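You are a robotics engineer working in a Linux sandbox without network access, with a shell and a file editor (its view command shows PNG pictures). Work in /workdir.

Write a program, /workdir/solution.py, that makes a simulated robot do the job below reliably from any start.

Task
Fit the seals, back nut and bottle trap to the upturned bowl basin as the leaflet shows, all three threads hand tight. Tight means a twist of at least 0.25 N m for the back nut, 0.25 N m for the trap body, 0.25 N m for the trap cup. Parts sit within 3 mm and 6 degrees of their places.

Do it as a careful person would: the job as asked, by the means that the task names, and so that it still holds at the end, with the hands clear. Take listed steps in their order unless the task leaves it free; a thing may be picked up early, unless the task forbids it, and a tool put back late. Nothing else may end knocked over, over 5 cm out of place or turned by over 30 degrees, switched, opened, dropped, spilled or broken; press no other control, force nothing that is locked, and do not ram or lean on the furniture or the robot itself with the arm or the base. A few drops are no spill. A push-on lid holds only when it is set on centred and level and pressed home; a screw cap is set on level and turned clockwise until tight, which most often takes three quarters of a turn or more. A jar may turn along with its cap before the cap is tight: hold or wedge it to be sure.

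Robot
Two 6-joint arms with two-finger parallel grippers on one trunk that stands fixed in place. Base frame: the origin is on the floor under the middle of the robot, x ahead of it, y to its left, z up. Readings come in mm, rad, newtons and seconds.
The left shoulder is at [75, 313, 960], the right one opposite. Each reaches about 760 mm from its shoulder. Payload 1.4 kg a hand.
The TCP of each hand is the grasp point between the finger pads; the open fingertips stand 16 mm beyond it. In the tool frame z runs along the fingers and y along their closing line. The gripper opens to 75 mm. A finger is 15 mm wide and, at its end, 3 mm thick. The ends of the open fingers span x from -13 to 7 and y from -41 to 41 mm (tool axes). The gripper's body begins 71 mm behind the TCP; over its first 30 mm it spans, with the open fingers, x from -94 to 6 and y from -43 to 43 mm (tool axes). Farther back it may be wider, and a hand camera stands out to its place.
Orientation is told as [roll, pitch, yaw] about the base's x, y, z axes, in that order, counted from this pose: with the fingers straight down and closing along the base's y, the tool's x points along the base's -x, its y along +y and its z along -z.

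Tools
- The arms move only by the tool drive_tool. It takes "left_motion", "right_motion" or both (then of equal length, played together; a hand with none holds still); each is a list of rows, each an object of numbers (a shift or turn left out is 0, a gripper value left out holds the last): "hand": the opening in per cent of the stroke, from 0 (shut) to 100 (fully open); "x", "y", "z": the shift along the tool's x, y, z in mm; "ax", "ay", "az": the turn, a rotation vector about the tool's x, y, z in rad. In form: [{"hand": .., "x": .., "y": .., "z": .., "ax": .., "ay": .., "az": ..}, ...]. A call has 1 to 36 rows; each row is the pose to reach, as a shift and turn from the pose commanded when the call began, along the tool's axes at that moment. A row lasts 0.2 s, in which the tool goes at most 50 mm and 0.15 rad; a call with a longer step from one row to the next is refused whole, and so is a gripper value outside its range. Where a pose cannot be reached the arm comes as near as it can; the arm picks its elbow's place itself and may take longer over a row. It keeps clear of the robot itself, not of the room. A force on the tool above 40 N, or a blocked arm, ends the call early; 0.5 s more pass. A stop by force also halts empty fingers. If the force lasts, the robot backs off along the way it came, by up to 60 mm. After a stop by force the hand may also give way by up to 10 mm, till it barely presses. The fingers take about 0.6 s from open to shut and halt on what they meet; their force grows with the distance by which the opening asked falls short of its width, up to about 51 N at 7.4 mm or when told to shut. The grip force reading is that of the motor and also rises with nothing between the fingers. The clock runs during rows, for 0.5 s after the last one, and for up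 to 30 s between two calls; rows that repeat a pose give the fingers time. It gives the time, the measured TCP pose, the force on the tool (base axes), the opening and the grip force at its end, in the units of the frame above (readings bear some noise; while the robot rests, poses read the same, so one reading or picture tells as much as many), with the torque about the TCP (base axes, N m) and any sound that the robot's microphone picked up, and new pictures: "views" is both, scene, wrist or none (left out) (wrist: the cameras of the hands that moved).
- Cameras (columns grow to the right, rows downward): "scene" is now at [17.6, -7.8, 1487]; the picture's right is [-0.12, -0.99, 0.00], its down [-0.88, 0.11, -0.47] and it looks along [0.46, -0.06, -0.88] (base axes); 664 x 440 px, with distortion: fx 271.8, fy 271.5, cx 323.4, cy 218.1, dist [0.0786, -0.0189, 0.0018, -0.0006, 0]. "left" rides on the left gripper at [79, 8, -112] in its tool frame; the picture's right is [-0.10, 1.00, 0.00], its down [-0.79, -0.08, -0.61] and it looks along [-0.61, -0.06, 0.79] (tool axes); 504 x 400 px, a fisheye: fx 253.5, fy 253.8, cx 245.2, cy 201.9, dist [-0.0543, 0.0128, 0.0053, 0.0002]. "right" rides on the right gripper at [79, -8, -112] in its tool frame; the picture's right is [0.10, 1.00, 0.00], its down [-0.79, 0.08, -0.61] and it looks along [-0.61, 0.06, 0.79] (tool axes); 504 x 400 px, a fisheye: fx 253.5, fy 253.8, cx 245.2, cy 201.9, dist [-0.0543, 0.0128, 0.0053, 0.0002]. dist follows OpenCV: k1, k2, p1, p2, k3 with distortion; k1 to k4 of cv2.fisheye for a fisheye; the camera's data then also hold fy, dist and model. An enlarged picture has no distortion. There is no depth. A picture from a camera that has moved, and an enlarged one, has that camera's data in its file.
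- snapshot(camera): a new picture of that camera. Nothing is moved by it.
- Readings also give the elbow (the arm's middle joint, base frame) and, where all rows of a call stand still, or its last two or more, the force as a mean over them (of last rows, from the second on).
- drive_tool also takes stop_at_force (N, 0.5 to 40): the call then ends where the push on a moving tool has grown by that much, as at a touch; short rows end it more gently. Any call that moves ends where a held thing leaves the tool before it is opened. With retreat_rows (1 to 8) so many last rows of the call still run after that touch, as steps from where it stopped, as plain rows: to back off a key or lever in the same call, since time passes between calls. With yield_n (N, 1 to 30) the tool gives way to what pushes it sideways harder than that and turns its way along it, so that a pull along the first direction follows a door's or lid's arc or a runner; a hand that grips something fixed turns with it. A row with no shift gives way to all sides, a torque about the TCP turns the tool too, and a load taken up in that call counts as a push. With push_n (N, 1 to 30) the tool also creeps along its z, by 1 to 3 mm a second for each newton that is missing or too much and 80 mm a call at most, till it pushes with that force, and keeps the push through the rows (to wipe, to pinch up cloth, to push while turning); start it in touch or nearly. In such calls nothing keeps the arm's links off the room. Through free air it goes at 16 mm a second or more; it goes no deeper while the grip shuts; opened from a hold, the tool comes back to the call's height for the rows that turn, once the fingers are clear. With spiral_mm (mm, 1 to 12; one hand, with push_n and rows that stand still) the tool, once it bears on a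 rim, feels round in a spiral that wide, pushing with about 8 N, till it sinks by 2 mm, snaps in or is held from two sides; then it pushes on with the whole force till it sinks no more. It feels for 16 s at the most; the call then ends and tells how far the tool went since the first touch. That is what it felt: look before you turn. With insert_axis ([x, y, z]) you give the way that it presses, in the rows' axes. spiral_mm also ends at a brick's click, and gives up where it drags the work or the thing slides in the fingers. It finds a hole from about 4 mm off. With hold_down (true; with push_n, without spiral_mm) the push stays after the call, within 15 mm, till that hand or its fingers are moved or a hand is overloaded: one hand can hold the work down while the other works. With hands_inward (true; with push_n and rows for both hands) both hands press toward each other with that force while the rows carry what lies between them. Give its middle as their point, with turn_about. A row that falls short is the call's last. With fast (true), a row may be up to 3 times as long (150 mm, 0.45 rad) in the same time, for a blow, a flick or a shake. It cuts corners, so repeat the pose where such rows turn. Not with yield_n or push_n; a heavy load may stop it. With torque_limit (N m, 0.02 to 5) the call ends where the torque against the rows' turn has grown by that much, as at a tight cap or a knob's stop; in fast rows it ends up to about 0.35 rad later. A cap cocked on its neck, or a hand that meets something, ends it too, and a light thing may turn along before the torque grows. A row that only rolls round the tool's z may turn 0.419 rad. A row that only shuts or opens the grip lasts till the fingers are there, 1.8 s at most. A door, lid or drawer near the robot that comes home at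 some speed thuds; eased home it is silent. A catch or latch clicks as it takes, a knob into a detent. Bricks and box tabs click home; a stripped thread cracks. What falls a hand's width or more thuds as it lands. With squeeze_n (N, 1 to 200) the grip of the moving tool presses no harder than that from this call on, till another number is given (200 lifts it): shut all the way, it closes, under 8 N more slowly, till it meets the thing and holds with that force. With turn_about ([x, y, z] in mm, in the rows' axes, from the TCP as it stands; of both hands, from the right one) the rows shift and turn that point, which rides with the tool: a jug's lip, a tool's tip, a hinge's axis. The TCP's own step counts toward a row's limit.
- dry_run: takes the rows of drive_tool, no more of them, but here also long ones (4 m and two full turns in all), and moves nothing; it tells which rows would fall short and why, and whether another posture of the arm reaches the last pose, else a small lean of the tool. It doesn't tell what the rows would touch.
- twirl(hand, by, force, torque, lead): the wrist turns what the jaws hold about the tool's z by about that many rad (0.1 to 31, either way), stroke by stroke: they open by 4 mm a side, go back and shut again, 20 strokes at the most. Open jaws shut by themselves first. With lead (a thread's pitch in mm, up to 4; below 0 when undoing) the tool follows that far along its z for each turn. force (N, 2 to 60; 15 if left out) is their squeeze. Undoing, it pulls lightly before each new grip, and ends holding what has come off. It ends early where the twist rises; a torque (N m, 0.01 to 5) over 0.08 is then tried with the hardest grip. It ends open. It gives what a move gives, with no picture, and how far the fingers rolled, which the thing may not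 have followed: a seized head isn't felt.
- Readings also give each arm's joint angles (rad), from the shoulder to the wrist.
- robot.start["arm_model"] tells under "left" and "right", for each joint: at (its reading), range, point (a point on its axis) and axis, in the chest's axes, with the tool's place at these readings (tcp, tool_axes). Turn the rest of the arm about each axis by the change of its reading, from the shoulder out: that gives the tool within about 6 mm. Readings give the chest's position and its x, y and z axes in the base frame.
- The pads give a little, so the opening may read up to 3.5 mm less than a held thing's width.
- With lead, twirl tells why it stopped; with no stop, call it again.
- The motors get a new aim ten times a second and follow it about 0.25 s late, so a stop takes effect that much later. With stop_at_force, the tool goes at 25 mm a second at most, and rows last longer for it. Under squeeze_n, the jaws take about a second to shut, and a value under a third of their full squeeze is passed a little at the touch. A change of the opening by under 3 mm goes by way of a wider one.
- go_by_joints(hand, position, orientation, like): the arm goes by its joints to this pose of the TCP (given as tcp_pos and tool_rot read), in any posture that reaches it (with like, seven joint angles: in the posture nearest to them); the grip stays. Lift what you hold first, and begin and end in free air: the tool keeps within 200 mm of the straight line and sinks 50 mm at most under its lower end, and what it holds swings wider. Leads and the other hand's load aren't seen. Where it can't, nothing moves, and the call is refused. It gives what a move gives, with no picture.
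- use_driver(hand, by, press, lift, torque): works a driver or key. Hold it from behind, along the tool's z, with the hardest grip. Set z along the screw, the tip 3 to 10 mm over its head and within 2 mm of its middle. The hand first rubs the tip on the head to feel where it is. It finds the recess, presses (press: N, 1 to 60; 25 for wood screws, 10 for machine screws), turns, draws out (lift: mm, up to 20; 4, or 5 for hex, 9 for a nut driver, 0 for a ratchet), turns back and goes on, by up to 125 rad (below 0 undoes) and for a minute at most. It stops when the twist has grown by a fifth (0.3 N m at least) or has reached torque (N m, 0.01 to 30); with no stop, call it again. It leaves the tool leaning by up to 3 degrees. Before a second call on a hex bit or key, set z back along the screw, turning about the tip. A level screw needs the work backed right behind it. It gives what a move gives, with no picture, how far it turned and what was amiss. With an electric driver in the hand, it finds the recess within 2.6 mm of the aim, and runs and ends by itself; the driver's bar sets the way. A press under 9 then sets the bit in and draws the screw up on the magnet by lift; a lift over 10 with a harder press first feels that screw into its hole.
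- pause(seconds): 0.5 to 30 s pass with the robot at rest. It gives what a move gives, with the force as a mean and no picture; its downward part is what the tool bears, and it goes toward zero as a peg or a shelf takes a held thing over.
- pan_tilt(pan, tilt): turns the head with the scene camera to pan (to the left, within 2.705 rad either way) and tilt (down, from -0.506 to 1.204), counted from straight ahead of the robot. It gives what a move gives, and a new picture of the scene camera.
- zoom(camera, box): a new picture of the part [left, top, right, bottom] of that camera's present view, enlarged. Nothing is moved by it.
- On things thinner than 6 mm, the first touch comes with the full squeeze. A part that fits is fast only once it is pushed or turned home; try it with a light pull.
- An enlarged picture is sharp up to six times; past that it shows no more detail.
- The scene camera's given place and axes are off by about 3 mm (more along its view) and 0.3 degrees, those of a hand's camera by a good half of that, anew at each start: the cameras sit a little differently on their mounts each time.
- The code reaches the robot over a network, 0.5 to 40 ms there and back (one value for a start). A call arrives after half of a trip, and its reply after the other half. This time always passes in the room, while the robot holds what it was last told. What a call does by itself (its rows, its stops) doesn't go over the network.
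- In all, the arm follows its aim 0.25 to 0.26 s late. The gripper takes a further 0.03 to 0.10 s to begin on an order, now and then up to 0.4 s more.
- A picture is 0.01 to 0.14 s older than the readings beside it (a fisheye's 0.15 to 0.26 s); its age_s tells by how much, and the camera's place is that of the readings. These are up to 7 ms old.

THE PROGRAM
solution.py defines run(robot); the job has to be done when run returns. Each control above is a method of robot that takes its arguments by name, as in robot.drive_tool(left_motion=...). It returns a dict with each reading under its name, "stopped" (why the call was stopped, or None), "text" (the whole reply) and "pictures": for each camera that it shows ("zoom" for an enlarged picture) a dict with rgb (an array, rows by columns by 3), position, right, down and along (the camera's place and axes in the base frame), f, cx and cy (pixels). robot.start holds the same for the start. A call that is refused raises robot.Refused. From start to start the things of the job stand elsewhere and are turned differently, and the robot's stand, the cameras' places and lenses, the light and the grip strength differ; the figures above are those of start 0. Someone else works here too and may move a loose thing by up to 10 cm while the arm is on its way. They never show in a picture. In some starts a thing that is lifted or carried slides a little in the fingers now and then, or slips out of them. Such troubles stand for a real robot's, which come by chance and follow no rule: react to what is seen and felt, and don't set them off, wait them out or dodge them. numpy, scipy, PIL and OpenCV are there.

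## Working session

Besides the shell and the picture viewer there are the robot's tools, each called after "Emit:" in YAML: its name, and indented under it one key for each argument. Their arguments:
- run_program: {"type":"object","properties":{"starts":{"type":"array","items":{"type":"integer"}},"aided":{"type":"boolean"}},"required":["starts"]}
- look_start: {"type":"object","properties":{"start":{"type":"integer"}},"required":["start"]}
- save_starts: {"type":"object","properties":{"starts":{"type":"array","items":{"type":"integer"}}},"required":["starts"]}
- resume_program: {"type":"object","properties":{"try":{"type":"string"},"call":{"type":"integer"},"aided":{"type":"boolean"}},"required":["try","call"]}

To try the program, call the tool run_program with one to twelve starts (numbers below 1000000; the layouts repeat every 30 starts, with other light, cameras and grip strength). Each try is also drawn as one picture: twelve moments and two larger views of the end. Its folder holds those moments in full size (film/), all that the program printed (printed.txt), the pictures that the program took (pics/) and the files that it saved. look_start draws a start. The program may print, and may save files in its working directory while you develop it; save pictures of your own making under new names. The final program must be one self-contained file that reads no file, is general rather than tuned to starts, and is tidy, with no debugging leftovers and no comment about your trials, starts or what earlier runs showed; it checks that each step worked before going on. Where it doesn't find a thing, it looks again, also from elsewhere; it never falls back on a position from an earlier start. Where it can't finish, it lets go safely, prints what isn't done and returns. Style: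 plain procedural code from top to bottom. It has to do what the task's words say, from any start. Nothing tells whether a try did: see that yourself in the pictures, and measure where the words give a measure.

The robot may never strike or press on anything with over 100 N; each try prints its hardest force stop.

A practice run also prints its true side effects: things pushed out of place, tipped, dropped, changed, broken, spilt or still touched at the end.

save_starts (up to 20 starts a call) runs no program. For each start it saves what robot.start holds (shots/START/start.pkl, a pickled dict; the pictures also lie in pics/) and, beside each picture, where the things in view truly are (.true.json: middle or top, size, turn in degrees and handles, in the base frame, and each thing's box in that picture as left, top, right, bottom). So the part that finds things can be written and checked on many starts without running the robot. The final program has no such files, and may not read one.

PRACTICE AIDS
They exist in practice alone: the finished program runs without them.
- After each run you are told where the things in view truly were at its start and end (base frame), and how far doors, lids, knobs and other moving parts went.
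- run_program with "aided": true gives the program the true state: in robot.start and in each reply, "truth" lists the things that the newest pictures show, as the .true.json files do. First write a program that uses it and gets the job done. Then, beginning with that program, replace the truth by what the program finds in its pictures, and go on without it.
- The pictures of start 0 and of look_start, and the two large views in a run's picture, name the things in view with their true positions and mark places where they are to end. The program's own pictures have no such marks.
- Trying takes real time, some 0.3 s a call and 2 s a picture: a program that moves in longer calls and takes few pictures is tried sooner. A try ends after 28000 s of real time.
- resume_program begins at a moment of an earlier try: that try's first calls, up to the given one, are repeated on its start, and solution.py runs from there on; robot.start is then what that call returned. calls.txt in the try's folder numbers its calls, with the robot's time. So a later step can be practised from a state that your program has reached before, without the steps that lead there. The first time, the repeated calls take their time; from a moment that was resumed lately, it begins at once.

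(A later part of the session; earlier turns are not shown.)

```bash
cd /workdir/dev && cat p5_motion.py p6_survey.py
```

```text
# ---------------------------------------------------------------- moving an arm

# The play between each motor and its link, and the lead of the aim that takes it up.
PLAY = np.array([0.11, 0.0, 0.0, 0.05, 0.14, 0.12]) * DEG
PLAY_LEAD = np.array([0.15, 1.0, 1.0, 0.8, 0.45, 0.5]) * DEG
FRICTION_LAG = np.array([[-0.38, -1.3, -1.05, -0.8, -0.7, -0.65], [0.38, 1.25, 0.8, 0.8, 0.7, 0.65]]) * DEG
STIFFNESS = np.array([80.0, 80.0, 80.0, 10.0, 10.0, 10.0])
WEIGHTS = {None: 0.0, "back nut": 0.7, "trap body": 2.0, "trap cup": 1.6}
# Doubts about an arm: joint zeros, joint sag per N m, the foot's place.
ARM_DOUBT = np.r_[np.array([1.0, 1.5, 1.8, 2.0, 1.4, 1.8, 0, 0.15, 0.5, 1.0, 0.7, 0]) * DEG, 5, 5, 6]


def new_arm(robot, hand):
    """All that is known of one arm; terms correct its readings and are learnt as it looks."""
    rotation = Rotation.from_euler("xyz", robot.start[hand + "_tool_rot"]).as_matrix() @ FINGERS_DOWN
    tool = frame(robot.start[hand + "_tcp_pos"], rotation)
    lens = robot.start["pictures"][hand]
    joints = joints_for(hand, tool)[0]
    arm = {"robot": robot, "hand": hand, "lens": lens, "mount": inverse(tool) @ camera_pose(lens),
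           "aim": joints, "read": joints, "slack": np.zeros(6), "lag": FRICTION_LAG.copy(),
           "terms": np.zeros(15), "doubt": np.diag(ARM_DOUBT ** 2), "idle twists": [0.15],
           "calibrated": False, "parked": True, "load": None, "hold": None}
    take_readings(arm, robot.start)
    return arm


def take_readings(arm, reply):
    read = np.delete(np.array(reply[arm["hand"] + "_joint angles"], float), 2)
    if arm["hand"] == "left":
        read = read * [-1, 1, 1, 1, -1, -1] + [0, 0, 0, 0, math.pi, 0]
    trailing = np.clip(arm["slack"][0] - read[0] + arm["read"][0], -PLAY[0], PLAY[0])
    arm["slack"] = np.r_[trailing, (-PLAY * np.clip((arm["aim"] - read) / PLAY_LEAD, -1, 1))[1:]]
    arm["read"], arm["opening"] = read, reply[arm["hand"] + "_gripper_width"]
    arm["reply"] = reply


def bend(arm, joints, terms):
    """How far the joints truly stand from their readings."""
    return terms[:6] + terms[6:12] * (weight_torques(*chain(arm["hand"], joints)) - MEAN_TORQUES)


def joints_now(arm, terms=None):
    return arm["read"] + arm["slack"] + bend(arm, arm["read"], arm["terms"] if terms is None else terms)


def tool_now(arm, terms=None):
    terms = arm["terms"] if terms is None else terms
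    return frame(terms[12:15]) @ chain(arm["hand"], joints_now(arm, terms))[0]


def camera_now(arm, terms=None):
    return tool_now(arm, terms) @ arm["mount"]


def joints_at(arm, pose):
    return joints_for(arm["hand"], frame(-arm["terms"][12:15]) @ pose)[0]


def anchor_aim(arm):
    """Give the arm an absolute aim where it stands, as rows only count from the last one."""
    tool = chain(arm["hand"], arm["read"])[0]
    angles = Rotation.from_matrix(tool[:3, :3] @ FINGERS_DOWN).as_euler("xyz")
    arm["aim"] = arm["read"]
    with contextlib.suppress(arm["robot"].Refused):
        take_readings(arm, arm["robot"].go_by_joints(hand=arm["hand"], position=tool[:3, 3].tolist(),
                                                     orientation=angles.tolist(),
                                                     like=list(arm["reply"][arm["hand"] + "_joint angles"])))


def send(arm, aims, grip=None, **options):
    """Play a list of joint aims as rows; gives True if a torque limit ended them, and raises at any other stop."""
    poses, last = [], arm["aim"]
    for aim in aims:
        step = gap(chain(arm["hand"], last)[0], chain(arm["hand"], aim)[0])
        count = int(max(length(step[:3]) / 42, length(step[3:]) / 0.13, abs(aim - last).max() / 0.2)) + 1
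        poses += list(np.linspace(last, np.clip(aim, JOINT_LOW, JOINT_HIGH), count + 1)[1:])
        last = aim
    for first in range(0, len(poses), 36):
        back, rows = inverse(chain(arm["hand"], arm["aim"])[0]), []
        for aim in poses[first:first + 36]:
            step = gap(np.eye(4), back @ chain(arm["hand"], aim)[0])
            rows.append(dict(zip(("x", "y", "z", "ax", "ay", "az"), step.tolist())))
            if grip is not None:
                rows[-1]["hand"] = min(100.0, grip / 0.75)
        reply = arm["robot"].drive_tool(**{arm["hand"] + "_motion": rows}, **options)
        arm["aim"] = aim
        take_readings(arm, reply)
        if reply["stopped"]:
            say('STOP', reply["stopped"])
            anchor_aim(arm)
            if "torque_limit" in options and "torque" in reply["stopped"]:
                return True
            raise RuntimeError(reply["stopped"])
    return False


def push_lead(arm, joints, force=0.0):
    """The lead of the aim that bears the hand's load and makes the fingertips press down with a force (N)."""
    tool, points, axes = chain(arm["hand"], joints)
    lift = UP * (WEIGHTS.get(arm["load"], 0.25) - force) / 1000
    return (np.cross(apply(tool, (0, 0, 10)) - points, lift) * axes).sum(1) / STIFFNESS


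def resting(arm, aim, place):
    """The aim taken back so near to the joints' place that friction holds them still."""
    middle = place + arm["lag"].mean(0) + push_lead(arm, place)
    return np.clip(aim, middle + 0.4 * FRICTION_LAG[0], middle + 0.4 * FRICTION_LAG[1])


def drive(arm, path, grip=None, hold=2, free=True, press=0.0, **options):
    """Run through true joint angles, leading each joint by the lag that its friction causes.

    A free move ends at rest, and learns the lags from where it ends.
    """
    place, aims, ways = joints_now(arm), [], np.zeros(6)
    still = resting(arm, arm["aim"], arm["read"]) - push_lead(arm, place)
    for joints in path:
        moving = abs(joints - place) > 0.12 * DEG
        ways = np.where(moving, np.sign(joints - place), ways)
        lead = np.where(ways > 0, arm["lag"][1], arm["lag"][0])
        if not aims:
            aims.append(np.where(moving, arm["read"] + lead, still) + push_lead(arm, place))
        place = np.where(moving, joints, place)
        motors = np.where(ways != 0, place - bend(arm, place, arm["terms"]) + ways * PLAY, arm["read"])
        aims.append(np.where(ways != 0, motors + lead, still) + push_lead(arm, place, press))
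    stopped = send(arm, aims + aims[-1:] * hold + [resting(arm, aims[-1], motors)] * free, grip, **options)
    if len(path) > 8 and ways[0]:
        arm["slack"][0] = -ways[0] * PLAY[0]
    if free:
        arm["lag"] += 0.2 * np.clip(place - joints_now(arm), -0.6 * DEG, 0.6 * DEG) * [ways < 0, ways > 0]
        arm["lag"] = np.clip(arm["lag"], FRICTION_LAG[0] * [[1.5], [-0.45]], FRICTION_LAG[1] * [[-0.45], [1.5]])
    return stopped


def line(arm, end, pace=25.0, start=None):
    """Joint angles along the straight line to a tool pose, at most pace (mm) apart."""
    start = tool_now(arm) if start is None else start
    step = gap(start, end)
    count = int(max(length(step[:3]) / pace, length(step[3:]) / (0.005 * pace))) + 1
    return [joints_at(arm, nudged(start, step * share)) for share in np.linspace(0, 1, count + 1)[1:]]


def settle(arm, pose, tolerance=0.7, point=(0, 0, 8)):
    """Edge a point of the tool onto its place in a pose by short pulses, mostly of the wrist."""
    weights = np.array([1, 1, 0.5, 30, 30, 15])
    reluctance = np.diag([400, 170, 130, 25, 25, 60])
    least = np.array([0.15, 0.07, 0.07, 0.06, 0.06, 0.25]) * DEG
    extra = np.zeros((2, 6))
    for _ in range(8):
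        now = tool_now(arm)
        miss = gap(now @ frame(point), pose @ frame(point)) * weights
        _, points, axes = chain(arm["hand"], joints_now(arm))
        slopes = np.c_[np.cross(axes, apply(now, point) - points), axes].T * weights[:, None]
        used = np.ones(6, bool)
        for _ in range(3):
            step = np.linalg.lstsq(np.vstack([slopes * used, reluctance]), np.r_[miss, np.zeros(6)], rcond=None)[0]
            used &= abs(step) > least
        if not used.any() or max(length(miss[:3]), length(miss[3:])) < tolerance:
            break
        step, side, before = step * used, np.array([step < 0, step > 0]) & used, joints_now(arm)
        motors = arm["read"] + (arm["slack"] + step + np.sign(step) * PLAY) * used
        aim = np.where(used, motors + ((arm["lag"] + extra) * side).sum(0) + push_lead(arm, before), arm["aim"])
        send(arm, [aim] * (2 if abs(step).max() < 0.25 * DEG else 3) + [resting(arm, aim, motors)])
        share = (joints_now(arm) - before) / np.where(used, step, 1)
        extra += side * np.sign(step) * np.select([share < 0.4, share > 1.5], [0.15 * DEG, -0.15 * DEG])


def hand_picture(arm, middle, radius):
    """An enlarged picture of a place from the hand camera, which it shows where it is believed to be."""
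    camera = camera_now(arm)
    placed = {"position": camera[:3, 3], "right": camera[:3, 0], "down": camera[:3, 1], "along": camera[:3, 2]}
    lens = {**arm["lens"], **placed}
    half = lens["f"] * math.atan(radius / length(middle - camera[:3, 3]))
    size = np.array(lens["rgb"].shape[1::-1])
    centre = np.clip(project(lens, middle), half, size - half)
    reply = arm["robot"].zoom(camera=arm["hand"], box=np.r_[centre - half, centre + half].tolist())
    return {**reply["pictures"]["zoom"], **placed}


def learn(arm, seen, firmness, anchor, noise):
    """Correct an arm's terms by the sight of a level thing known to stand within noise (mm, by axis) of anchor.

    Gives the thing's pose as the corrected arm sees it.
    """
    local = inverse(camera_now(arm)) @ seen

    def error(terms):
        pose = camera_now(arm, terms) @ local
        return np.r_[pose[:3, 3] - anchor, -pose[1, 2], pose[0, 2]]

    blur = np.linalg.inv(firmness + np.diag([0.01, 0.01, 0.01, 30, 30, 30]))[:5, :5]
    blur += np.diag([*noise, 0.3 * DEG, 0.3 * DEG]) ** 2
    miss = error(arm["terms"])
    slopes = np.array([error(arm["terms"] + 1e-4 * row) - miss for row in np.eye(15)]).T / 1e-4
    gain = arm["doubt"] @ slopes.T @ np.linalg.inv(slopes @ arm["doubt"] @ slopes.T + blur)
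    arm["terms"] = arm["terms"] - gain @ miss
    arm["doubt"] = arm["doubt"] - gain @ slopes @ arm["doubt"]
    return camera_now(arm) @ local


# ---------------------------------------------------------------- surveying the table

ORDER = ["thick seal", "slip washer", "back nut", "stepped washer", "trap body", "dip tube", "cup seal", "trap cup"]
WASHERS = ["slip washer", "stepped washer", "cup seal"]
BOARD_TOP, RIB_TOP = 9.0, 15.0
ROUGH_TABLE_HEIGHT = 730.0


def least_match(name):
    """The share of its edges that a part on the table shows at the least; the cup mirrors the table."""
    return 0.42 if name == "trap cup" else 0.55


def on_level(picture, pixels, height):
    """Where the rays through pixels meet the level plane at a height."""
    camera = camera_pose(picture)
    slopes = (np.asarray(pixels, float) - [picture["cx"], picture["cy"]]) / picture["f"]
    rays = slopes @ camera[:3, :2].T + camera[:3, 2]
    return camera[:3, 3] + rays * (height - camera[2, 3]) / np.minimum(rays[..., 2:], -0.05)


def disc(radius):
    return cv2.getStructuringElement(cv2.MORPH_ELLIPSE, (2 * int(radius) + 1,) * 2)


def opened(mask, radius):
    """The mask without whatever is too narrow for a disc."""
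    return cv2.morphologyEx(mask, cv2.MORPH_OPEN, disc(radius))


def largest_patch(mask):
    _, labels, sizes, _ = cv2.connectedComponentsWithStats(np.uint8(mask))
    return np.uint8(labels == 1 + sizes[1:, cv2.CC_STAT_AREA].argmax())


def head_view(robot, pan):
    """An undistorted picture from the head, with masks of the bare table and of large and small things on it."""
    picture = robot.pan_tilt(pan=pan, tilt=1.0)["pictures"]["scene"]
    lens = np.array([[picture["f"], 0, picture["cx"]], [0, picture["fy"], picture["cy"]], [0, 0, 1]])
    rgb = cv2.GaussianBlur(cv2.undistort(picture["rgb"], lens, np.array(picture["dist"], float)), (0, 0), 0.7)
    colour = np.log(rgb + 15.0)
    green = colour[..., 1] - colour[..., 0]
    table = np.uint8(green > np.percentile(green, [45, 92]) @ [0.55, 0.45])
    outline = cv2.convexHull(cv2.findNonZero(largest_patch(opened(table, 2))))
    top = cv2.fillConvexPoly(np.zeros_like(table), outline, 1)
    even = abs(colour - np.log(cv2.medianBlur(rgb, 35) + 15.0)).max(2) < 0.25
    bare = largest_patch(opened(top & table & even, 1))
    per_mm = picture["f"] / (picture["position"][2] - ROUGH_TABLE_HEIGHT)
    large = opened(top & opened(1 - bare, 55 * per_mm), 30 * per_mm)
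    small = cv2.erode(top, disc(3)) & (1 - bare) & (1 - cv2.dilate(large, disc(18 * per_mm)))
    return {**picture, "rgb": rgb, "per_mm": per_mm, "bare": bare, "large": large, "small": small}


def bare_share(view, middle, radius):
    """How much of a level circle on the table is seen to be bare."""
    angles = np.linspace(0, 2 * math.pi, 24, endpoint=False)
    pixels = project(view, middle + radius * np.c_[np.cos(angles), np.sin(angles), 0 * angles])
    columns, rows = np.clip(np.round(pixels), 0, np.array(view["bare"].shape[::-1]) - 1).astype(int).T
    return view["bare"][rows, columns].mean()


def peaks(field, least, apart):
    """Pixels of the highest places in a field, some way apart."""
    field, found = field.copy(), []
    while field.max() > least and len(found) < 40:
        found.append(cv2.minMaxLoc(field)[3])
        cv2.circle(field, found[-1], int(apart), 0, -1)
    return found


def head_picture(robot, view, middle, radius):
    half = view["f"] * radius / length(middle - view["position"])
    centre = np.clip(project(view, middle), half, np.array(view["bare"].shape[::-1]) - half)
    return robot.zoom(camera="scene", box=np.r_[centre - half, centre + half].tolist())["pictures"]["zoom"]


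def cropped(picture, middle, radius):
    """The piece of a picture about a place, or None if it doesn't show all of it."""
    half = picture["f"] * radius / ((middle - picture["position"]) @ picture["along"])
    left, top, right, bottom = (np.tile(project(picture, middle), 2) + [-half, -half, half, half]).astype(int)
    if min(left, top) < 0 or bottom > picture["rgb"].shape[0] or right > picture["rgb"].shape[1]:
        return None
    return {**picture, "rgb": picture["rgb"][top:bottom, left:right], "cx": picture["cx"] - left, "cy": picture["cy"] - top}


def stack_group(world):
    return BASIN + [(SHAPES[name], pose) for name, pose in world["fitted"].items()]


def find_basin(robot, world, view):
    """The basin is a wide round thing with bare table about it; its size tells the table's height."""
    middles = peaks(cv2.distanceTransform(view["large"], cv2.DIST_L2, 5), 50 * view["per_mm"], 90 * view["per_mm"])
    guesses = [on_level(view, pixel, ROUGH_TABLE_HEIGHT + 25) - UP * 25 for pixel in middles]
    for guess in sorted(guesses, key=lambda place: -bare_share(view, place, 155))[:4]:
        picture = head_picture(robot, view, guess + UP * 40, 160)
        seen, quality, _ = locate(picture, stack_group(world), frame(guess), 70, 0.3 * DEG)
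        note('basin',pic=picture,seen=seen,q=quality)
        if quality > 0.45:
            return frame(seen[:3, 3])
    return None


def fit_standing(view, picture, name, middle, table):
    """The likeliest place of a part near the line of sight through middle, and how sure it is."""
    shape = SHAPES[name]
    group, half, spin = [(shape, frame())], UP * shape["height"] / 2, 30 * DEG if shape["flats"] else 0.0
    level = table + RIB_TOP * (name in WASHERS)

    def standing(point):
        return on_level(picture, project(picture, point), level + half[2]) - half

    guess = frame(standing(middle))
    edges = contour(picture, group, guess)
    if len(edges) < 25:
        return 0.0, guess
    trial = search(picture, edges, guess, 32, 0.0, spin, depths=False)[0]
    trial[:3, 3] = standing(trial[:3, 3] + half)
    seen, quality, _ = refine(picture, group, trial, trial, np.array([9, 9, 1, 0.005, 0.005, spin + 0.001]), ())
    if name not in WASHERS:
        quality *= min(1.0, 0.35 + bare_share(view, seen[:3, 3], 45))
    elif bare_share(view, seen[:3, 3], 38) > 0.6:
        level = table
    return quality, frame(standing(seen[:3, 3] + half), turn(z=heading(seen)))


def try_shapes(robot, view, table, fits):
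    """Add to each part's list of fits how well its shape matches each small thing in a view."""
    pictures, thickness = [], cv2.GaussianBlur(np.float32(view["small"]), (0, 0), 16 * view["per_mm"])
    for spot in peaks(thickness, 0.25, 42 * view["per_mm"]):
        middle = on_level(view, spot, table + 15)
        if min(length(middle - foot) for foot in ARM_FOOT.values()) > 850:
            continue
        picture = next(filter(None, (cropped(picture, middle, 72) for picture in pictures)), None)
        if picture is None:
            pictures.append(head_picture(robot, view, middle, 170))
            picture = cropped(pictures[-1], middle, 72) or pictures[-1]
        for name in fits:
            fits[name].append(fit_standing(view, picture, name, middle, table))


def share_out(fits):
    """The best fit for each part, with no two parts in one place."""
    shares = []
    for order in (list(fits), list(fits)[::-1]):
        taken = {}
        for name in order:
            free = [fit for fit in fits[name] if fit[0] > 0.4
                    and all(length(gap(fit[1], other[1])[:2]) > 36 for other in taken.values())]
            if free:
                taken[name] = max(free, key=lambda fit: fit[0])
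        shares.append(taken)
    return max(shares, key=lambda taken: sum(fit[0] for fit in taken.values()))


def map_fixtures(world, view):
    """Cover the robot's own plate, the foot of the leaflet and the washers' board with upright cylinders."""
    table = world["basin"][2, 3]
    rows = [(31.0, y, 120.0, 900.0) for y in np.arange(-360, 361, 45)]
    pixels = np.argwhere(view["large"])[:, ::-1]
    beyond = on_level(view, pixels, table + 25) - apply(world["basin"], UP * 25)
    pixels = pixels[(length(beyond) > 165) & (length(beyond) < 450) & (beyond[:, 0] > -100)]
    for column in np.unique(pixels[:, 0])[::8]:
        foot = on_level(view, (column, pixels[pixels[:, 0] == column, 1].max()), table)
        rows.append((*(foot + 30 * unit((foot - view["position"]) * [1, 1, 0]))[:2], 30.0, table + 270))
    world["fixtures"] = np.array(rows)
    row = np.array([world["loose"][name][:2, 3] for name in WASHERS
                    if name in world["loose"] and world["loose"][name][2, 3] > table + BOARD_TOP])
    if len(row) == len(WASHERS):
        along = np.linalg.svd(row - row.mean(0))[2]
        world["ribs"] = math.atan2(along[0, 1], along[0, 0])
        world["board"] = np.array([(*(row.mean(0) + [u, v] @ along), 20.0, table + BOARD_TOP)
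                                   for u in np.linspace(-102, 102, 9) for v in (-25, 25)])


def survey(robot, world, pans):
    """Find the basin and the loose parts with the head, turning it through pans until all are clearly seen."""
    fits, basin = {name: [] for name in ORDER if name not in world["fitted"]}, None
    for pan in pans:
        view = head_view(robot, pan)
        if basin is None:
            basin = find_basin(robot, world, view)
            if basin is None:
                continue
            world["basin"], world["view"] = basin, view
        try_shapes(robot, view, basin[2, 3], fits)
        found = share_out(fits)
        world["loose"] = {name: fit[1] for name, fit in found.items()}
        map_fixtures(world, world["view"])
        note('view', view=view, found=found)
        say('survey', pan, basin[:3, 3], [(name[:7], fit[1][:3, 3].round(), round(float(fit[0]), 2)) for name, fit in found.items()])
        if all(name in found and found[name][0] > least_match(name) for name in fits):
            break
    if basin is None:
        raise RuntimeError("the basin is nowhere to be seen")
```

```bash
cd /workdir/dev && cat p7_plan.py
```

```text
# ---------------------------------------------------------------- choosing grips

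# Width between the fingers, and the height of the fingertips over the part's underside.
GRIPS = {"thick seal": (57, 1.0), "slip washer": (57, -3.0), "back nut": (51, 3.5), "stepped washer": (41, 5.7),
         "trap body": (46, 53.5), "dip tube": (29, 47.0), "cup seal": (55, -3.0), "trap cup": (57, 28.0)}
# Heights over the table: of a part's underside at the mouth that it has to pass and where it comes to rest,
# and the lowest that the fingertips may go there.
FITS = {"thick seal": (114, 74, 75.5), "slip washer": (114, 83, 85), "back nut": (114, 94, 88),
        "stepped washer": (114, 107, 114), "trap body": (118, 113.2, 0), "dip tube": (172, 136.3, 174),
        "cup seal": (172, 155.7, 157.5), "trap cup": (172, 166.7, 0)}
THREADED = ["back nut", "trap body", "trap cup"]
LEAD, THREAD_LENGTH = 2.3 / (2 * math.pi), 6.9
OPEN = 75.0
BEARINGS = np.arange(-150, 151, 10) * DEG
POSTURES = [(hand, tilt) for hand in ARM_FOOT for tilt in np.arange(17.5, 63, 2.5) * DEG]


def tool_for(point, bearing, tilt):
    """The tool pose whose fingertips reach down to a point, closing level about its vertical."""
    rotation = turn(z=bearing) @ turn(y=-tilt) @ FINGERS_DOWN
    beyond = 6.5 * max(0.0, 1 - abs(tilt) / (45 * DEG)) * turn(z=bearing)[:, 0]
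    return frame(np.asarray(point) - rotation @ [7, 0, 16] - beyond, rotation)


def hand_balls(hand, opening=OPEN):
    """Balls (x, y, z, radius) that cover a hand, in tool axes."""
    balls = [(86, 9 if hand == "left" else -9, -122, 20), (45, 0, -125, 20), (-44, 0, -130, 36), (-44, 0, -170, 40)]
    balls += [(x, y, -86, 17) for x in (-80, -44, -8) for y in (-42, 0, 42)]
    for z in (16, 3, -10, -27, -44, -62):
        back, thick = (np.interp(z, FINGER[:, 0], FINGER[:, column]) for column in (1, 2))
        balls += [(x, side * (opening / 2 + thick), z, 0) for x in (7, (7 + back) / 2, back) for side in (-1, 1)]
    return np.array(balls, float)


def stack_top(world):
    return max([TAIL_TOP] + [pose[2, 3] + SHAPES[name]["height"] for name, pose in world["fitted"].items()])


def on_ribs(world, name):
    return name in world["loose"] and world["loose"][name][2, 3] > world["basin"][2, 3] + BOARD_TOP


def posts(world, without=()):
    """Upright cylinders (x, y, radius, top) that cover what stands on the table."""
    x, y, z = world["basin"][:3, 3]
    rows = [(x, y, r, z + top) for r, top in ((118, 27), (109, 45), (96, 58), (76, 62))]
    if "stack" not in without:
        rows.append((x, y, 44, z + stack_top(world)))
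    if not any(on_ribs(world, name) for name in without):
        rows += list(world["board"])
    for name, pose in world["loose"].items():
        if name not in without:
            radius = 40 if name == "trap body" else SHAPES[name]["radius"]
            rows.append((pose[0, 3], pose[1, 3], radius, pose[2, 3] + SHAPES[name]["height"]))
    return np.vstack([rows, world["fixtures"]])


def clearance(world, hand, joints, balls, cylinders):
    """The least distance from an arm to the cylinders, or from more than its fingers to the table."""
    tool, points, _ = chain(hand, joints)
    links = np.vstack([np.linspace(points[2], points[3], 5), points[4]])
    middles, radii = np.vstack([apply(tool, balls[:, :3]), links]), np.append(balls[:, 3], [42] * 6)
    aside = length(middles[:, None, :2] - cylinders[:, :2]) - cylinders[:, 2]
    above = middles[:, 2:] - cylinders[:, 3]
    apart = np.hypot(np.maximum(aside, 0), np.maximum(above, 0)) + np.minimum(np.maximum(aside, above), 0)
    return min((apart - radii[:, None]).min(), (middles[:, 2] - radii - world["basin"][2, 3] + 6)[radii > 0].min())


def ease(world, hand, points, bearing, tilt, balls, cylinders, ample=35.0):
    """How well an arm can hold its fingertips at these points: 1 with ample room (mm), 0 at its limits."""
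    worst = 1.0
    for point in points:
        joints, room = joints_for(hand, tool_for(point, bearing, tilt))
        if room < -4:
            return -1.0
        worst = min(worst, (room - 3) / ample, (clearance(world, hand, joints, balls, cylinders) - 4) / 22)
    return min(worst, worst * (1 - 0.15 * abs(joints[5]) - 0.15 * abs(joints[4] - math.pi / 2)))


def easiest(world, postures, points, without, bearings=BEARINGS, worths=1.0):
    """For each hand and tilt, the best ease of holding the fingertips at the points, and its bearing."""
    balls, cylinders, found = {hand: hand_balls(hand) for hand in ARM_FOOT}, posts(world, without), {}
    for hand, tilt in postures:
        eases = np.array([ease(world, hand, points, bearing, tilt, balls[hand], cylinders) for bearing in bearings])
        found[hand, tilt] = max(zip(np.minimum(eases, eases * worths), bearings))
    return found


def pick_height(world, name):
    return GRIPS[name][1] if on_ribs(world, name) else max(1.0, GRIPS[name][1])


def ways_to_take(world, name, postures):
    """The nut is taken by its flats, and a washer between the ribs that it lies on."""
    place = world["loose"][name]
    points = [place[:3, 3] + UP * height for height in (pick_height(world, name), SHAPES[name]["height"] + 35)]
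    if pick_height(world, name) < 0:
        bearings = world["ribs"] + np.add.outer(np.arange(45, 360, 90), [-25, -18, -10, 0, 10, 18, 25]).ravel() * DEG
        return easiest(world, postures, points, [name], bearings, np.tile([0.5, 0.7, 1, 1, 1, 0.7, 0.5], 4))
    if SHAPES[name]["flats"]:
        bearings = heading(place) + np.add.outer(np.arange(30, 360, 60), [-16, -8, 0, 8, 16]).ravel() * DEG
        return easiest(world, postures, points, [name], bearings, np.tile([0.4, 0.7, 1, 0.7, 0.4], 6))
    return easiest(world, postures, points, [name])


def ways_to_fit(world, name):
    heights = max(FITS[name][0], stack_top(world)) + 20, FITS[name][1] + 4
    points = [apply(world["basin"], UP * (height + GRIPS[name][1])) for height in heights]
    return {posture: way for posture, way in easiest(world, POSTURES, points, [name, "stack"]).items() if way[0] > 0}


def plan_move(world, name, fitting, busy=None):
    """The best way to take a part straight to the stack: ease, hand, tilt and both bearings."""
    plans = [(min(taking, fitting[hand, tilt][0]), hand, tilt, bearing, fitting[hand, tilt][1])
             for (hand, tilt), (taking, bearing) in ways_to_take(world, name, fitting).items()]
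    return max(plans, default=(-1.0, None, 0.0, 0.0, 0.0),
               key=lambda plan: min(plan[0], 0.8) * (1 - 0.8 * abs(plan[2] - 30 * DEG) + 0.08 * (plan[1] == busy)))


def free_spots(world, name, near):
    """Places on the bare table with room for a part, the nearest first."""
    cylinders, view = posts(world, [name]), world["view"]
    spots = [np.array([x, y, world["basin"][2, 3]]) for x in range(240, 760, 35) for y in range(-630, 631, 35)]
    spots = [spot for spot in spots if (length(cylinders[:, :2] - spot[:2]) - cylinders[:, 2]).min() > 50
             and min(bare_share(view, spot, radius) for radius in (20, 55)) > 0.9]
    return sorted(spots, key=lambda spot: length(spot - near))


def way_to_set_down(world, name, posture, spot):
    return easiest(world, [posture], [spot + UP * (GRIPS[name][1] + up) for up in (1, 40)], [name])[posture]


def plan_relay(world, name, fitting):
    """Where to set a part down on the way, so that it can be taken again in a grip that reaches the stack.

    Gives the hand, tilt and bearing to take it by, the spot, and the bearing there.
    """
    takes = ways_to_take(world, name, POSTURES)
    posture = max(takes, key=lambda posture: min(takes[posture][0], 0.8) * (1 - 0.8 * abs(posture[1] - 30 * DEG)))
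    plans, few = [], dict(list(fitting.items())[::2])
    for spot in free_spots(world, name, world["basin"][:3, 3] - [60, 0, 0]) if takes[posture][0] > -0.15 else ():
        setting, bearing = way_to_set_down(world, name, posture, spot)
        if setting > min(0.1, takes[posture][0]):
            there = {**world, "loose": {**world["loose"], name: frame(spot, turn(z=bearing + 30 * DEG))}}
            plans.append((min(plan_move(there, name, few)[0], setting + 0.3), -len(plans), spot, bearing))
            if plans[-1][0] > 0.7 or len(plans) > 50:
                break
    if not plans or max(plans)[0] <= 0:
        raise RuntimeError("neither arm can bring it to the basin")
    return (*posture, takes[posture][1], *max(plans)[2:])


def plan_strokes(world, name, busy):
    """The best way to turn a part on the stack: hand, tilt, and the bearings where a stroke begins and ends."""
    point = apply(world["basin"], UP * (world["fitted"][name][2, 3] + GRIPS[name][1] - 3))
    cylinders, plans = posts(world, [name, "stack"]), []
    for hand, tilt in POSTURES[::2]:
        balls = hand_balls(hand)
        eases = [ease(world, hand, [point], bearing, tilt, balls, cylinders, 70.0) for bearing in BEARINGS]
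        for steps in (6, 12) if SHAPES[name]["flats"] else (4, 6, 9, 12):
            plans += [(min(0.6, *eases[index:index + steps + 1]) * (1 + 0.04 * steps - 0.3 * tilt + 0.1 * (hand == busy)),
                       hand, tilt, BEARINGS[index + steps], BEARINGS[index]) for index in range(len(BEARINGS) - steps)]
    if max(plans)[0] <= 0:
        raise RuntimeError("neither arm can turn it")
    return max(plans)[1:]
```

```bash
cd /workdir/dev && sed -n 1,300p p8_job.py
```

```text
# ---------------------------------------------------------------- looking with a hand

def fingers(arm):
    return [({"tint": "plain", "opening": arm["opening"]}, tool_now(arm))]


def stack_things(world, stack):
    return [(shape, stack @ placing) for shape, placing in stack_group(world)]


def see_stack(arm, world, picture, guess, spread, blockers=()):
    """The basin's pose as this arm sees it, and its firmness."""
    for width in (spread, max(18, spread + 10)):
        seen, quality, firmness = locate(picture, stack_group(world), guess, width, width * 0.25 * DEG,
                                         fingers(arm) + list(blockers), 4 * DEG)
        note('stack', arm, pic=picture, seen=seen, guess=guess, q=quality, F=firmness, fitted=dict(world['fitted']), blockers=[b[1] for b in blockers])
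        say('  stack', gap(guess, seen)[:3], np.degrees(gap(guess, seen)[3:]), quality)
        if quality > 0.45:
            return seen, firmness
    raise RuntimeError("the basin isn't where it stood")


def see_load(arm, picture, blockers=()):
    """Renew where the held part sits in the hand."""
    shape, tool, best = SHAPES[arm["load"]], tool_now(arm), (None, 0.35)
    for spread, slant, spin in ((4, 4 * DEG, 4 * DEG), (12, 16 * DEG, 30 * DEG)):
        seen, quality, _ = locate(picture, [(shape, frame())], tool @ arm["hold"], spread, slant,
                                  fingers(arm) + list(blockers), spin if shape["flats"] else 0.0)
        note('held', arm, name=arm["load"], pic=picture, seen=seen, guess=tool @ arm["hold"], q=quality)
        say('  held', gap(arm["hold"], inverse(tool) @ seen)[:3], np.degrees(gap(arm["hold"], inverse(tool) @ seen)[3:]), quality, arm['opening'])
        if quality > best[1] + 0.05:
            best = seen, quality
        if best[1] > 0.66:
            break
    if best[0] is None or not grips(arm, arm["load"]):
        raise RuntimeError("it doesn't sit in the hand as it did")
    arm["hold"] = inverse(tool) @ best[0]


def see_load_and_stack(arm, world, stack, spread):
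    """Look at the held part and the stack in one picture; gives the stack's pose and its firmness."""
    shape, part = SHAPES[arm["load"]], tool_now(arm) @ arm["hold"]
    middle = min(load_height(arm, stack), stack_top(world)) - 10 + shape["height"] / 3
    picture = hand_picture(arm, apply(stack, UP * middle), 58 + shape["height"] / 3)
    seen, firmness = see_stack(arm, world, picture, stack, spread, [(shape, part)])
    see_load(arm, picture, stack_things(world, seen))
    return seen, firmness


def see_fitted(arm, world, name, placing, stack, spread):
    """Look for a part near a placing on the stack; gives the stack's pose, the part's placing and how sure that is."""
    shape = SHAPES[name]
    under = {"fitted": {other: pose for other, pose in world["fitted"].items() if other != name}}
    picture = hand_picture(arm, apply(stack, UP * (placing[2, 3] + shape["height"] / 3 - 8)),
                           52 + shape["height"] / 3 + spread)
    stack = see_stack(arm, under, picture, stack, spread, [(shape, stack @ placing)])[0]
    blockers = fingers(arm) + stack_things(under, stack)
    doubt = np.array([0.3, 0.3, 5, 0.005, 0.005, 0.2] if name in THREADED else [1.2, 1.2, 5, 0.025, 0.025, 0.2])
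    fits = [refine(picture, [(shape, frame())], stack @ raised(placing, up) @ frame(rotation=turn(z=spin)),
                   stack @ placing, doubt, blockers)
            for up in (-3, 0, 3) for spin in (np.arange(-30, 30, 12) * DEG if shape["flats"] else [0.0])]
    seen, sureness, _ = max(fits, key=lambda fit: fit[1] - 0.02 * abs(gap(stack @ placing, fit[0])[2]))
    note('fitted', arm, name=name, pic=picture, seen=seen, stack=stack, q=sureness, fitted=under['fitted'])
    say('  fitted', name, (inverse(stack) @ seen)[:3, 3], np.degrees(heading(seen)), sureness, truth(name))
    return stack, frame((inverse(stack) @ seen)[:3, 3], turn(z=heading(inverse(stack) @ seen))), sureness


def calibrate(arm, world):
    """Learn where a hand's camera sits from the sight of its fingers, and how the arm errs from views of the basin."""
    top = apply(world["basin"], UP * stack_top(world))
    balls, cylinders = hand_balls(arm["hand"]), posts(world)
    for back in range(0, 300, 40):
        views = [(top + UP * 60 - turn(z=bearing)[:, 0] * back, bearing, tilt)
                 for bearing in np.arange(-90, 91, 10) * DEG for tilt in np.arange(15, 60, 10) * DEG]
        views = [view for view in views if ease(world, arm["hand"], view[:1], *view[1:], balls, cylinders) > 0.1]
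        if len(views) > 5:
            break
    else:
        raise RuntimeError("the hand can't get a view of the basin")
    for index, spread in ((len(views) // 2, 24), (len(views) // 6, 12), (-1 - len(views) // 6, 10)):
        travel(arm, world, tool_for(*views[index]))
        if index == len(views) // 2:
            tool = tool_now(arm)
            seen, quality, _ = locate(hand_picture(arm, apply(tool, (0, 0, -3)), 56),
                                      [(finger_pair(arm["opening"]), frame())], tool, 7, 0.1 * DEG)
            say('  fingers', (inverse(tool) @ seen)[:3, 3], quality)
            if quality > 0.7:
                arm["mount"] = frame(-(inverse(tool) @ seen)[:3, 3]) @ arm["mount"]
        picture = hand_picture(arm, top - UP * 25, 65 + spread + back / 4)
        learn(arm, *see_stack(arm, world, picture, world["basin"], spread), world["basin"][:3, 3], (1, 1, 1))
    arm["calibrated"] = True


# ---------------------------------------------------------------- handling a part

PARKED = {"left": ((230, 500, 990), 30 * DEG), "right": ((230, -500, 990), -30 * DEG)}


def travel(arm, world, goal):
    """Go to a tool pose: straight up, across by the joints at the lowest clear height, straight down."""
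    start, balls = tool_now(arm), hand_balls(arm["hand"], arm["opening"]) + [0, 0, 0, 1]
    cylinders = np.vstack([posts(world), (0, 0, 2000, world["basin"][2, 3] + 50)])
    if arm["load"]:
        balls = np.vstack([balls, np.r_[apply(arm["hold"], UP * 20), 36]])
    routes = []
    for height in min(start[2, 3], goal[2, 3]) + np.arange(0, 300, 20):
        first, last = (raised(pose, max(0.0, height - pose[2, 3])) for pose in (start, goal))
        ends = joints_at(arm, first), joints_at(arm, last)
        across = np.linspace(*ends, int(max(abs(ends[1] - ends[0]) / [0.07, 0.07, 0.09, 0.12, 0.12, 0.12])) + 2)
        room = min(clearance(world, arm["hand"], joints, balls, cylinders) for joints in across)
        routes.append((room, line(arm, first, 20) + [ends[0], *across, ends[1]] + line(arm, goal, 15, last)))
        if room > 25:
            break
    arm["parked"] = False
    say('  travel', arm['hand'], goal[:3, 3], len(routes), max(route[0] for route in routes))
    drive(arm, max(routes, key=lambda route: route[0])[1])


def park(arm, world):
    if not arm["parked"]:
        travel(arm, world, tool_for(*PARKED[arm["hand"]], 0.0))
        arm["parked"] = True


def busy_hand(arms):
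    return next((hand for hand, arm in arms.items() if not arm["parked"]), None)


def take_over(arms, world, hand):
    """Give the table to one arm."""
    if busy_hand(arms) not in (None, hand):
        park(arms[busy_hand(arms)], world)
    if not arms[hand]["calibrated"]:
        calibrate(arms[hand], world)
    return arms[hand]


def grips(arm, name):
    return -5 < arm["opening"] - GRIPS[name][0] < 8


def shut(arm, name, force):
    send(arm, [arm["aim"]] * 4, grip=0.0, squeeze_n=force)
    say('  grip', arm['opening'], arm['reply'][arm['hand'] + '_finger_force'])
    if not grips(arm, name):
        raise RuntimeError("the fingers missed it")


def let_go(arm):
    """Take the strain out of the arm, so that it stays put, and open the fingers."""
    arm["load"] = None
    send(arm, [resting(arm, arm["aim"], arm["read"])] * 2)
    send(arm, [arm["aim"]] * 4, grip=OPEN)


def grasp(arm, name, place, goal):
    """Go down to a tool pose, take the part that lies at place and lift it."""
    drive(arm, line(arm, goal, 5))
    settle(arm, goal, 1.0)
    shut(arm, name, 35)
    tool = tool_now(arm)
    arm["load"] = name
    arm["hold"] = inverse(tool) @ place @ frame(rotation=turn(z=heading(tool) + 30 * DEG - heading(place)))
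    arm["hold"][1, 3] = 0
    drive(arm, line(arm, raised(tool, 30), 8))
    see_load(arm, hand_picture(arm, apply(tool_now(arm) @ arm["hold"], UP * SHAPES[name]["height"] / 2), 50))


def pick(arm, world, name, tilt, bearing):
    """Close in on a loose part by sight and take it."""
    shape, place, tips = SHAPES[name], world["loose"][name], pick_height(world, name)
    travel(arm, world, tool_for(place[:3, 3] + UP * (shape["height"] + 30), bearing, tilt))
    for spread in (16, 6):
        picture = hand_picture(arm, apply(place, UP * shape["height"] / 2),
                               shape["radius"] + shape["height"] / 3 + spread + 8)
        seen, quality, firmness = locate(picture, [(shape, frame())], place, spread, 1.5 * DEG, fingers(arm),
                                         16 * DEG if shape["flats"] else 0.0)
        note('part', arm, name=name, pic=picture, seen=seen, guess=place, q=quality, F=firmness)
        say('  part', name, gap(place, seen)[:3], np.degrees(gap(place, seen)[3:]), quality, truth(name))
        if quality < least_match(name):
            raise RuntimeError("it isn't where it lay")
        if shape["flats"]:
            bearing += wrapped(heading(seen) - heading(place), 60 * DEG)
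        place = learn(arm, seen, firmness, world["loose"][name][:3, 3], (8, 8, 2.5))
        if spread > 6:
            nearer = tool_for(place[:3, 3] + UP * (max(tips, shape["height"] - 10) + 14), bearing, tilt)
            drive(arm, line(arm, nearer, 8))
    del world["loose"][name]
    grasp(arm, name, place, tool_for(place[:3, 3] + UP * tips, bearing, tilt))


def load_height(arm, base):
    return (inverse(base) @ tool_now(arm) @ arm["hold"])[2, 3]


def carrying_pose(arm, base, height, tilt, bearing):
    """The tool pose that puts the held part on the axis of a base pose, with its underside at a height."""
    rotation = tool_for(np.zeros(3), bearing, tilt)[:3, :3]
    rotation = turn(*np.cross(rotation @ arm["hold"][:3, 2], base[:3, 2])) @ rotation
    return frame(apply(base, UP * height) - rotation @ arm["hold"][:3, 3], rotation)


def sink(arm, base, floor, limit):
    """Lower the held part to a height over a base pose, pressing up to limit (N) where it sticks."""
    rotation, press = tool_now(arm)[:3, :3], 0.0
    for _ in range(20):
        before = load_height(arm, base)
        if before < floor + 1 or press > limit:
            break
        step = min(before - floor, 4 if press else 12)
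        goal = frame(apply(tool_now(arm), arm["hold"][:3, 3]) - UP * step - rotation @ arm["hold"][:3, 3], rotation)
        drive(arm, line(arm, goal, 3), free=False, press=press)
        say('    sink', press, before, load_height(arm, base))
        press = 0.0 if before - load_height(arm, base) > 0.45 * step else press + 1.0


def set_down(arm, world, spot, tilt, bearing):
    """Stand the held part on a free spot of the table."""
    name = arm["load"]
    travel(arm, world, carrying_pose(arm, frame(spot), 18, tilt, bearing))
    sink(arm, frame(spot), -8, 1.0)
    part = tool_now(arm) @ arm["hold"]
    let_go(arm)
    world["loose"][name] = frame([*part[:2, 3], spot[2]], turn(z=heading(part)))
    say('  set down', spot, part[:3, 3], truth(name))


def shoulder_arc(arm, joints, depths):
    """Joint angles that lower the hand by these depths with the shoulder alone."""
    reach = length(chain(arm["hand"], joints)[0][:2, 3] - ARM_FOOT[arm["hand"]][:2]) - SHOULDER
    return joints + np.outer(depths, [0, 1 / reach, 0, 0, 0, 0])


def line_up(arm, world, stack, aside, tilt, bearing):
    """Bring the held part by sight onto the shoulder's arc through the stack's mouth; gives the stack's pose."""
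    mouth = FITS[arm["load"]][0]
    for attempt in range(6):
        stack = see_load_and_stack(arm, world, stack, 4)[0]
        hover = np.clip(load_height(arm, stack) - mouth, 2.5, 5.0)
        entry = frame(turn(z=bearing)[:, 0] * aside) @ carrying_pose(arm, stack, mouth, tilt, bearing)
        if joints_for(arm["hand"], frame(-arm["terms"][12:15]) @ entry)[1] < -1:
            raise RuntimeError("it has swung too far in the fingers")
        goal = frame(arm["terms"][12:15]) @ chain(arm["hand"], shoulder_arc(arm, joints_at(arm, entry), [-hover])[0])[0]
        miss = gap(tool_now(arm) @ arm["hold"], goal @ arm["hold"])
        say('  miss', miss[:3], np.degrees(miss[3:]), hover)
        if length(miss[:3] * [1, 1, 0.3]) < 0.5 + 0.12 * attempt and length(miss[3:5]) < 1.5 * DEG:
            break
        settle(arm, goal, 0.4, arm["hold"][:3, 3])
    return stack


def put_on(arm, world, tilt, bearing):
    """Thread the held part onto the stack and let it go once it is seen to be down."""
    name, top = arm["load"], stack_top(world)
    mouth, rest, lowest = FITS[name]
    travel(arm, world, carrying_pose(arm, world["basin"], top + 22, tilt, bearing))
    stack = learn(arm, *see_load_and_stack(arm, world, world["basin"], 9), world["basin"][:3, 3], (1.2, 1.2, 1.2))
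    above, near = (carrying_pose(arm, stack, height, tilt, bearing) for height in (top + 11, mouth + 5))
    drive(arm, line(arm, above, 5) + line(arm, near, 5, above))
    settle(arm, near, 0.6, arm["hold"][:3, 3])
    entered = False
    for aside in (0, 0, 0.9, -0.9, 1.6, -1.6):
        if not entered:
            stack = line_up(arm, world, stack, aside, tilt, bearing)
            say('  truth', truth(name))
            drive(arm, shoulder_arc(arm, joints_now(arm), [2, 4, 6, 8]), free=False)
        floor = max(rest - 1.5, lowest - apply(inverse(arm["hold"]), (7, 0, 16))[2])
        sink(arm, stack, floor, 5.0 if entered else 3.0)
        stack = see_load_and_stack(arm, world, stack, 5)[0]
        placing = inverse(stack) @ tool_now(arm) @ arm["hold"]
        say('  put', placing[:3, 3], np.degrees(lean(placing)), floor, truth(name))
        entered = length(placing[:2, 3]) < min(3.0, 2 * (mouth - 1.2 - placing[2, 3]))
        if entered and placing[2, 3] < max(rest, floor) + 2.5 and lean(placing) < 5 * DEG:
            let_go(arm)
            world["let go"] = name
            return
        goal = carrying_pose(arm, stack, placing[2, 3] + 1 if entered else mouth + 4, tilt, bearing)
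        drive(arm, line(arm, goal, 3), free=not entered)
    raise RuntimeError("it won't go onto the stack")


def hover_over_stack(arm, world, tilt, bearing, height):
    travel(arm, world, tool_for(apply(world["basin"], UP * (height + 22)), bearing, tilt))


def check_seat(arm, world, name, tilt, bearing):
    """Look whether a part that was let go over the stack sits in its place, and put it on anew if it hangs there."""
    shape, (mouth, rest, _) = SHAPES[name], FITS[name]
    hover_over_stack(arm, world, tilt, bearing, max(stack_top(world), rest + shape["height"]))
    stack, placing, sureness = see_fitted(arm, world, name, frame(UP * rest), world["basin"], 8)
    if sureness > 0.5 and abs(placing[2, 3] - rest) < 2.5:
        placing[2, 3] = rest
        world["fitted"][name] = placing
        return True
    guess = stack @ frame(UP * (mouth + rest) / 2)
    picture = hand_picture(arm, apply(guess, UP * shape["height"] / 2), 65 + shape["height"] / 3)
    seen, quality, _ = locate(picture, [(shape, frame())], guess, (mouth - rest) / 2 + 6, 24 * DEG,
                              fingers(arm) + stack_things(world, stack), 30 * DEG if shape["flats"] else 0.0)
    note('part', arm, name=name, pic=picture, seen=seen, guess=guess, q=quality)
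    say('  hanging', (inverse(stack) @ seen)[:3, 3], np.degrees(lean(seen)), quality)
```

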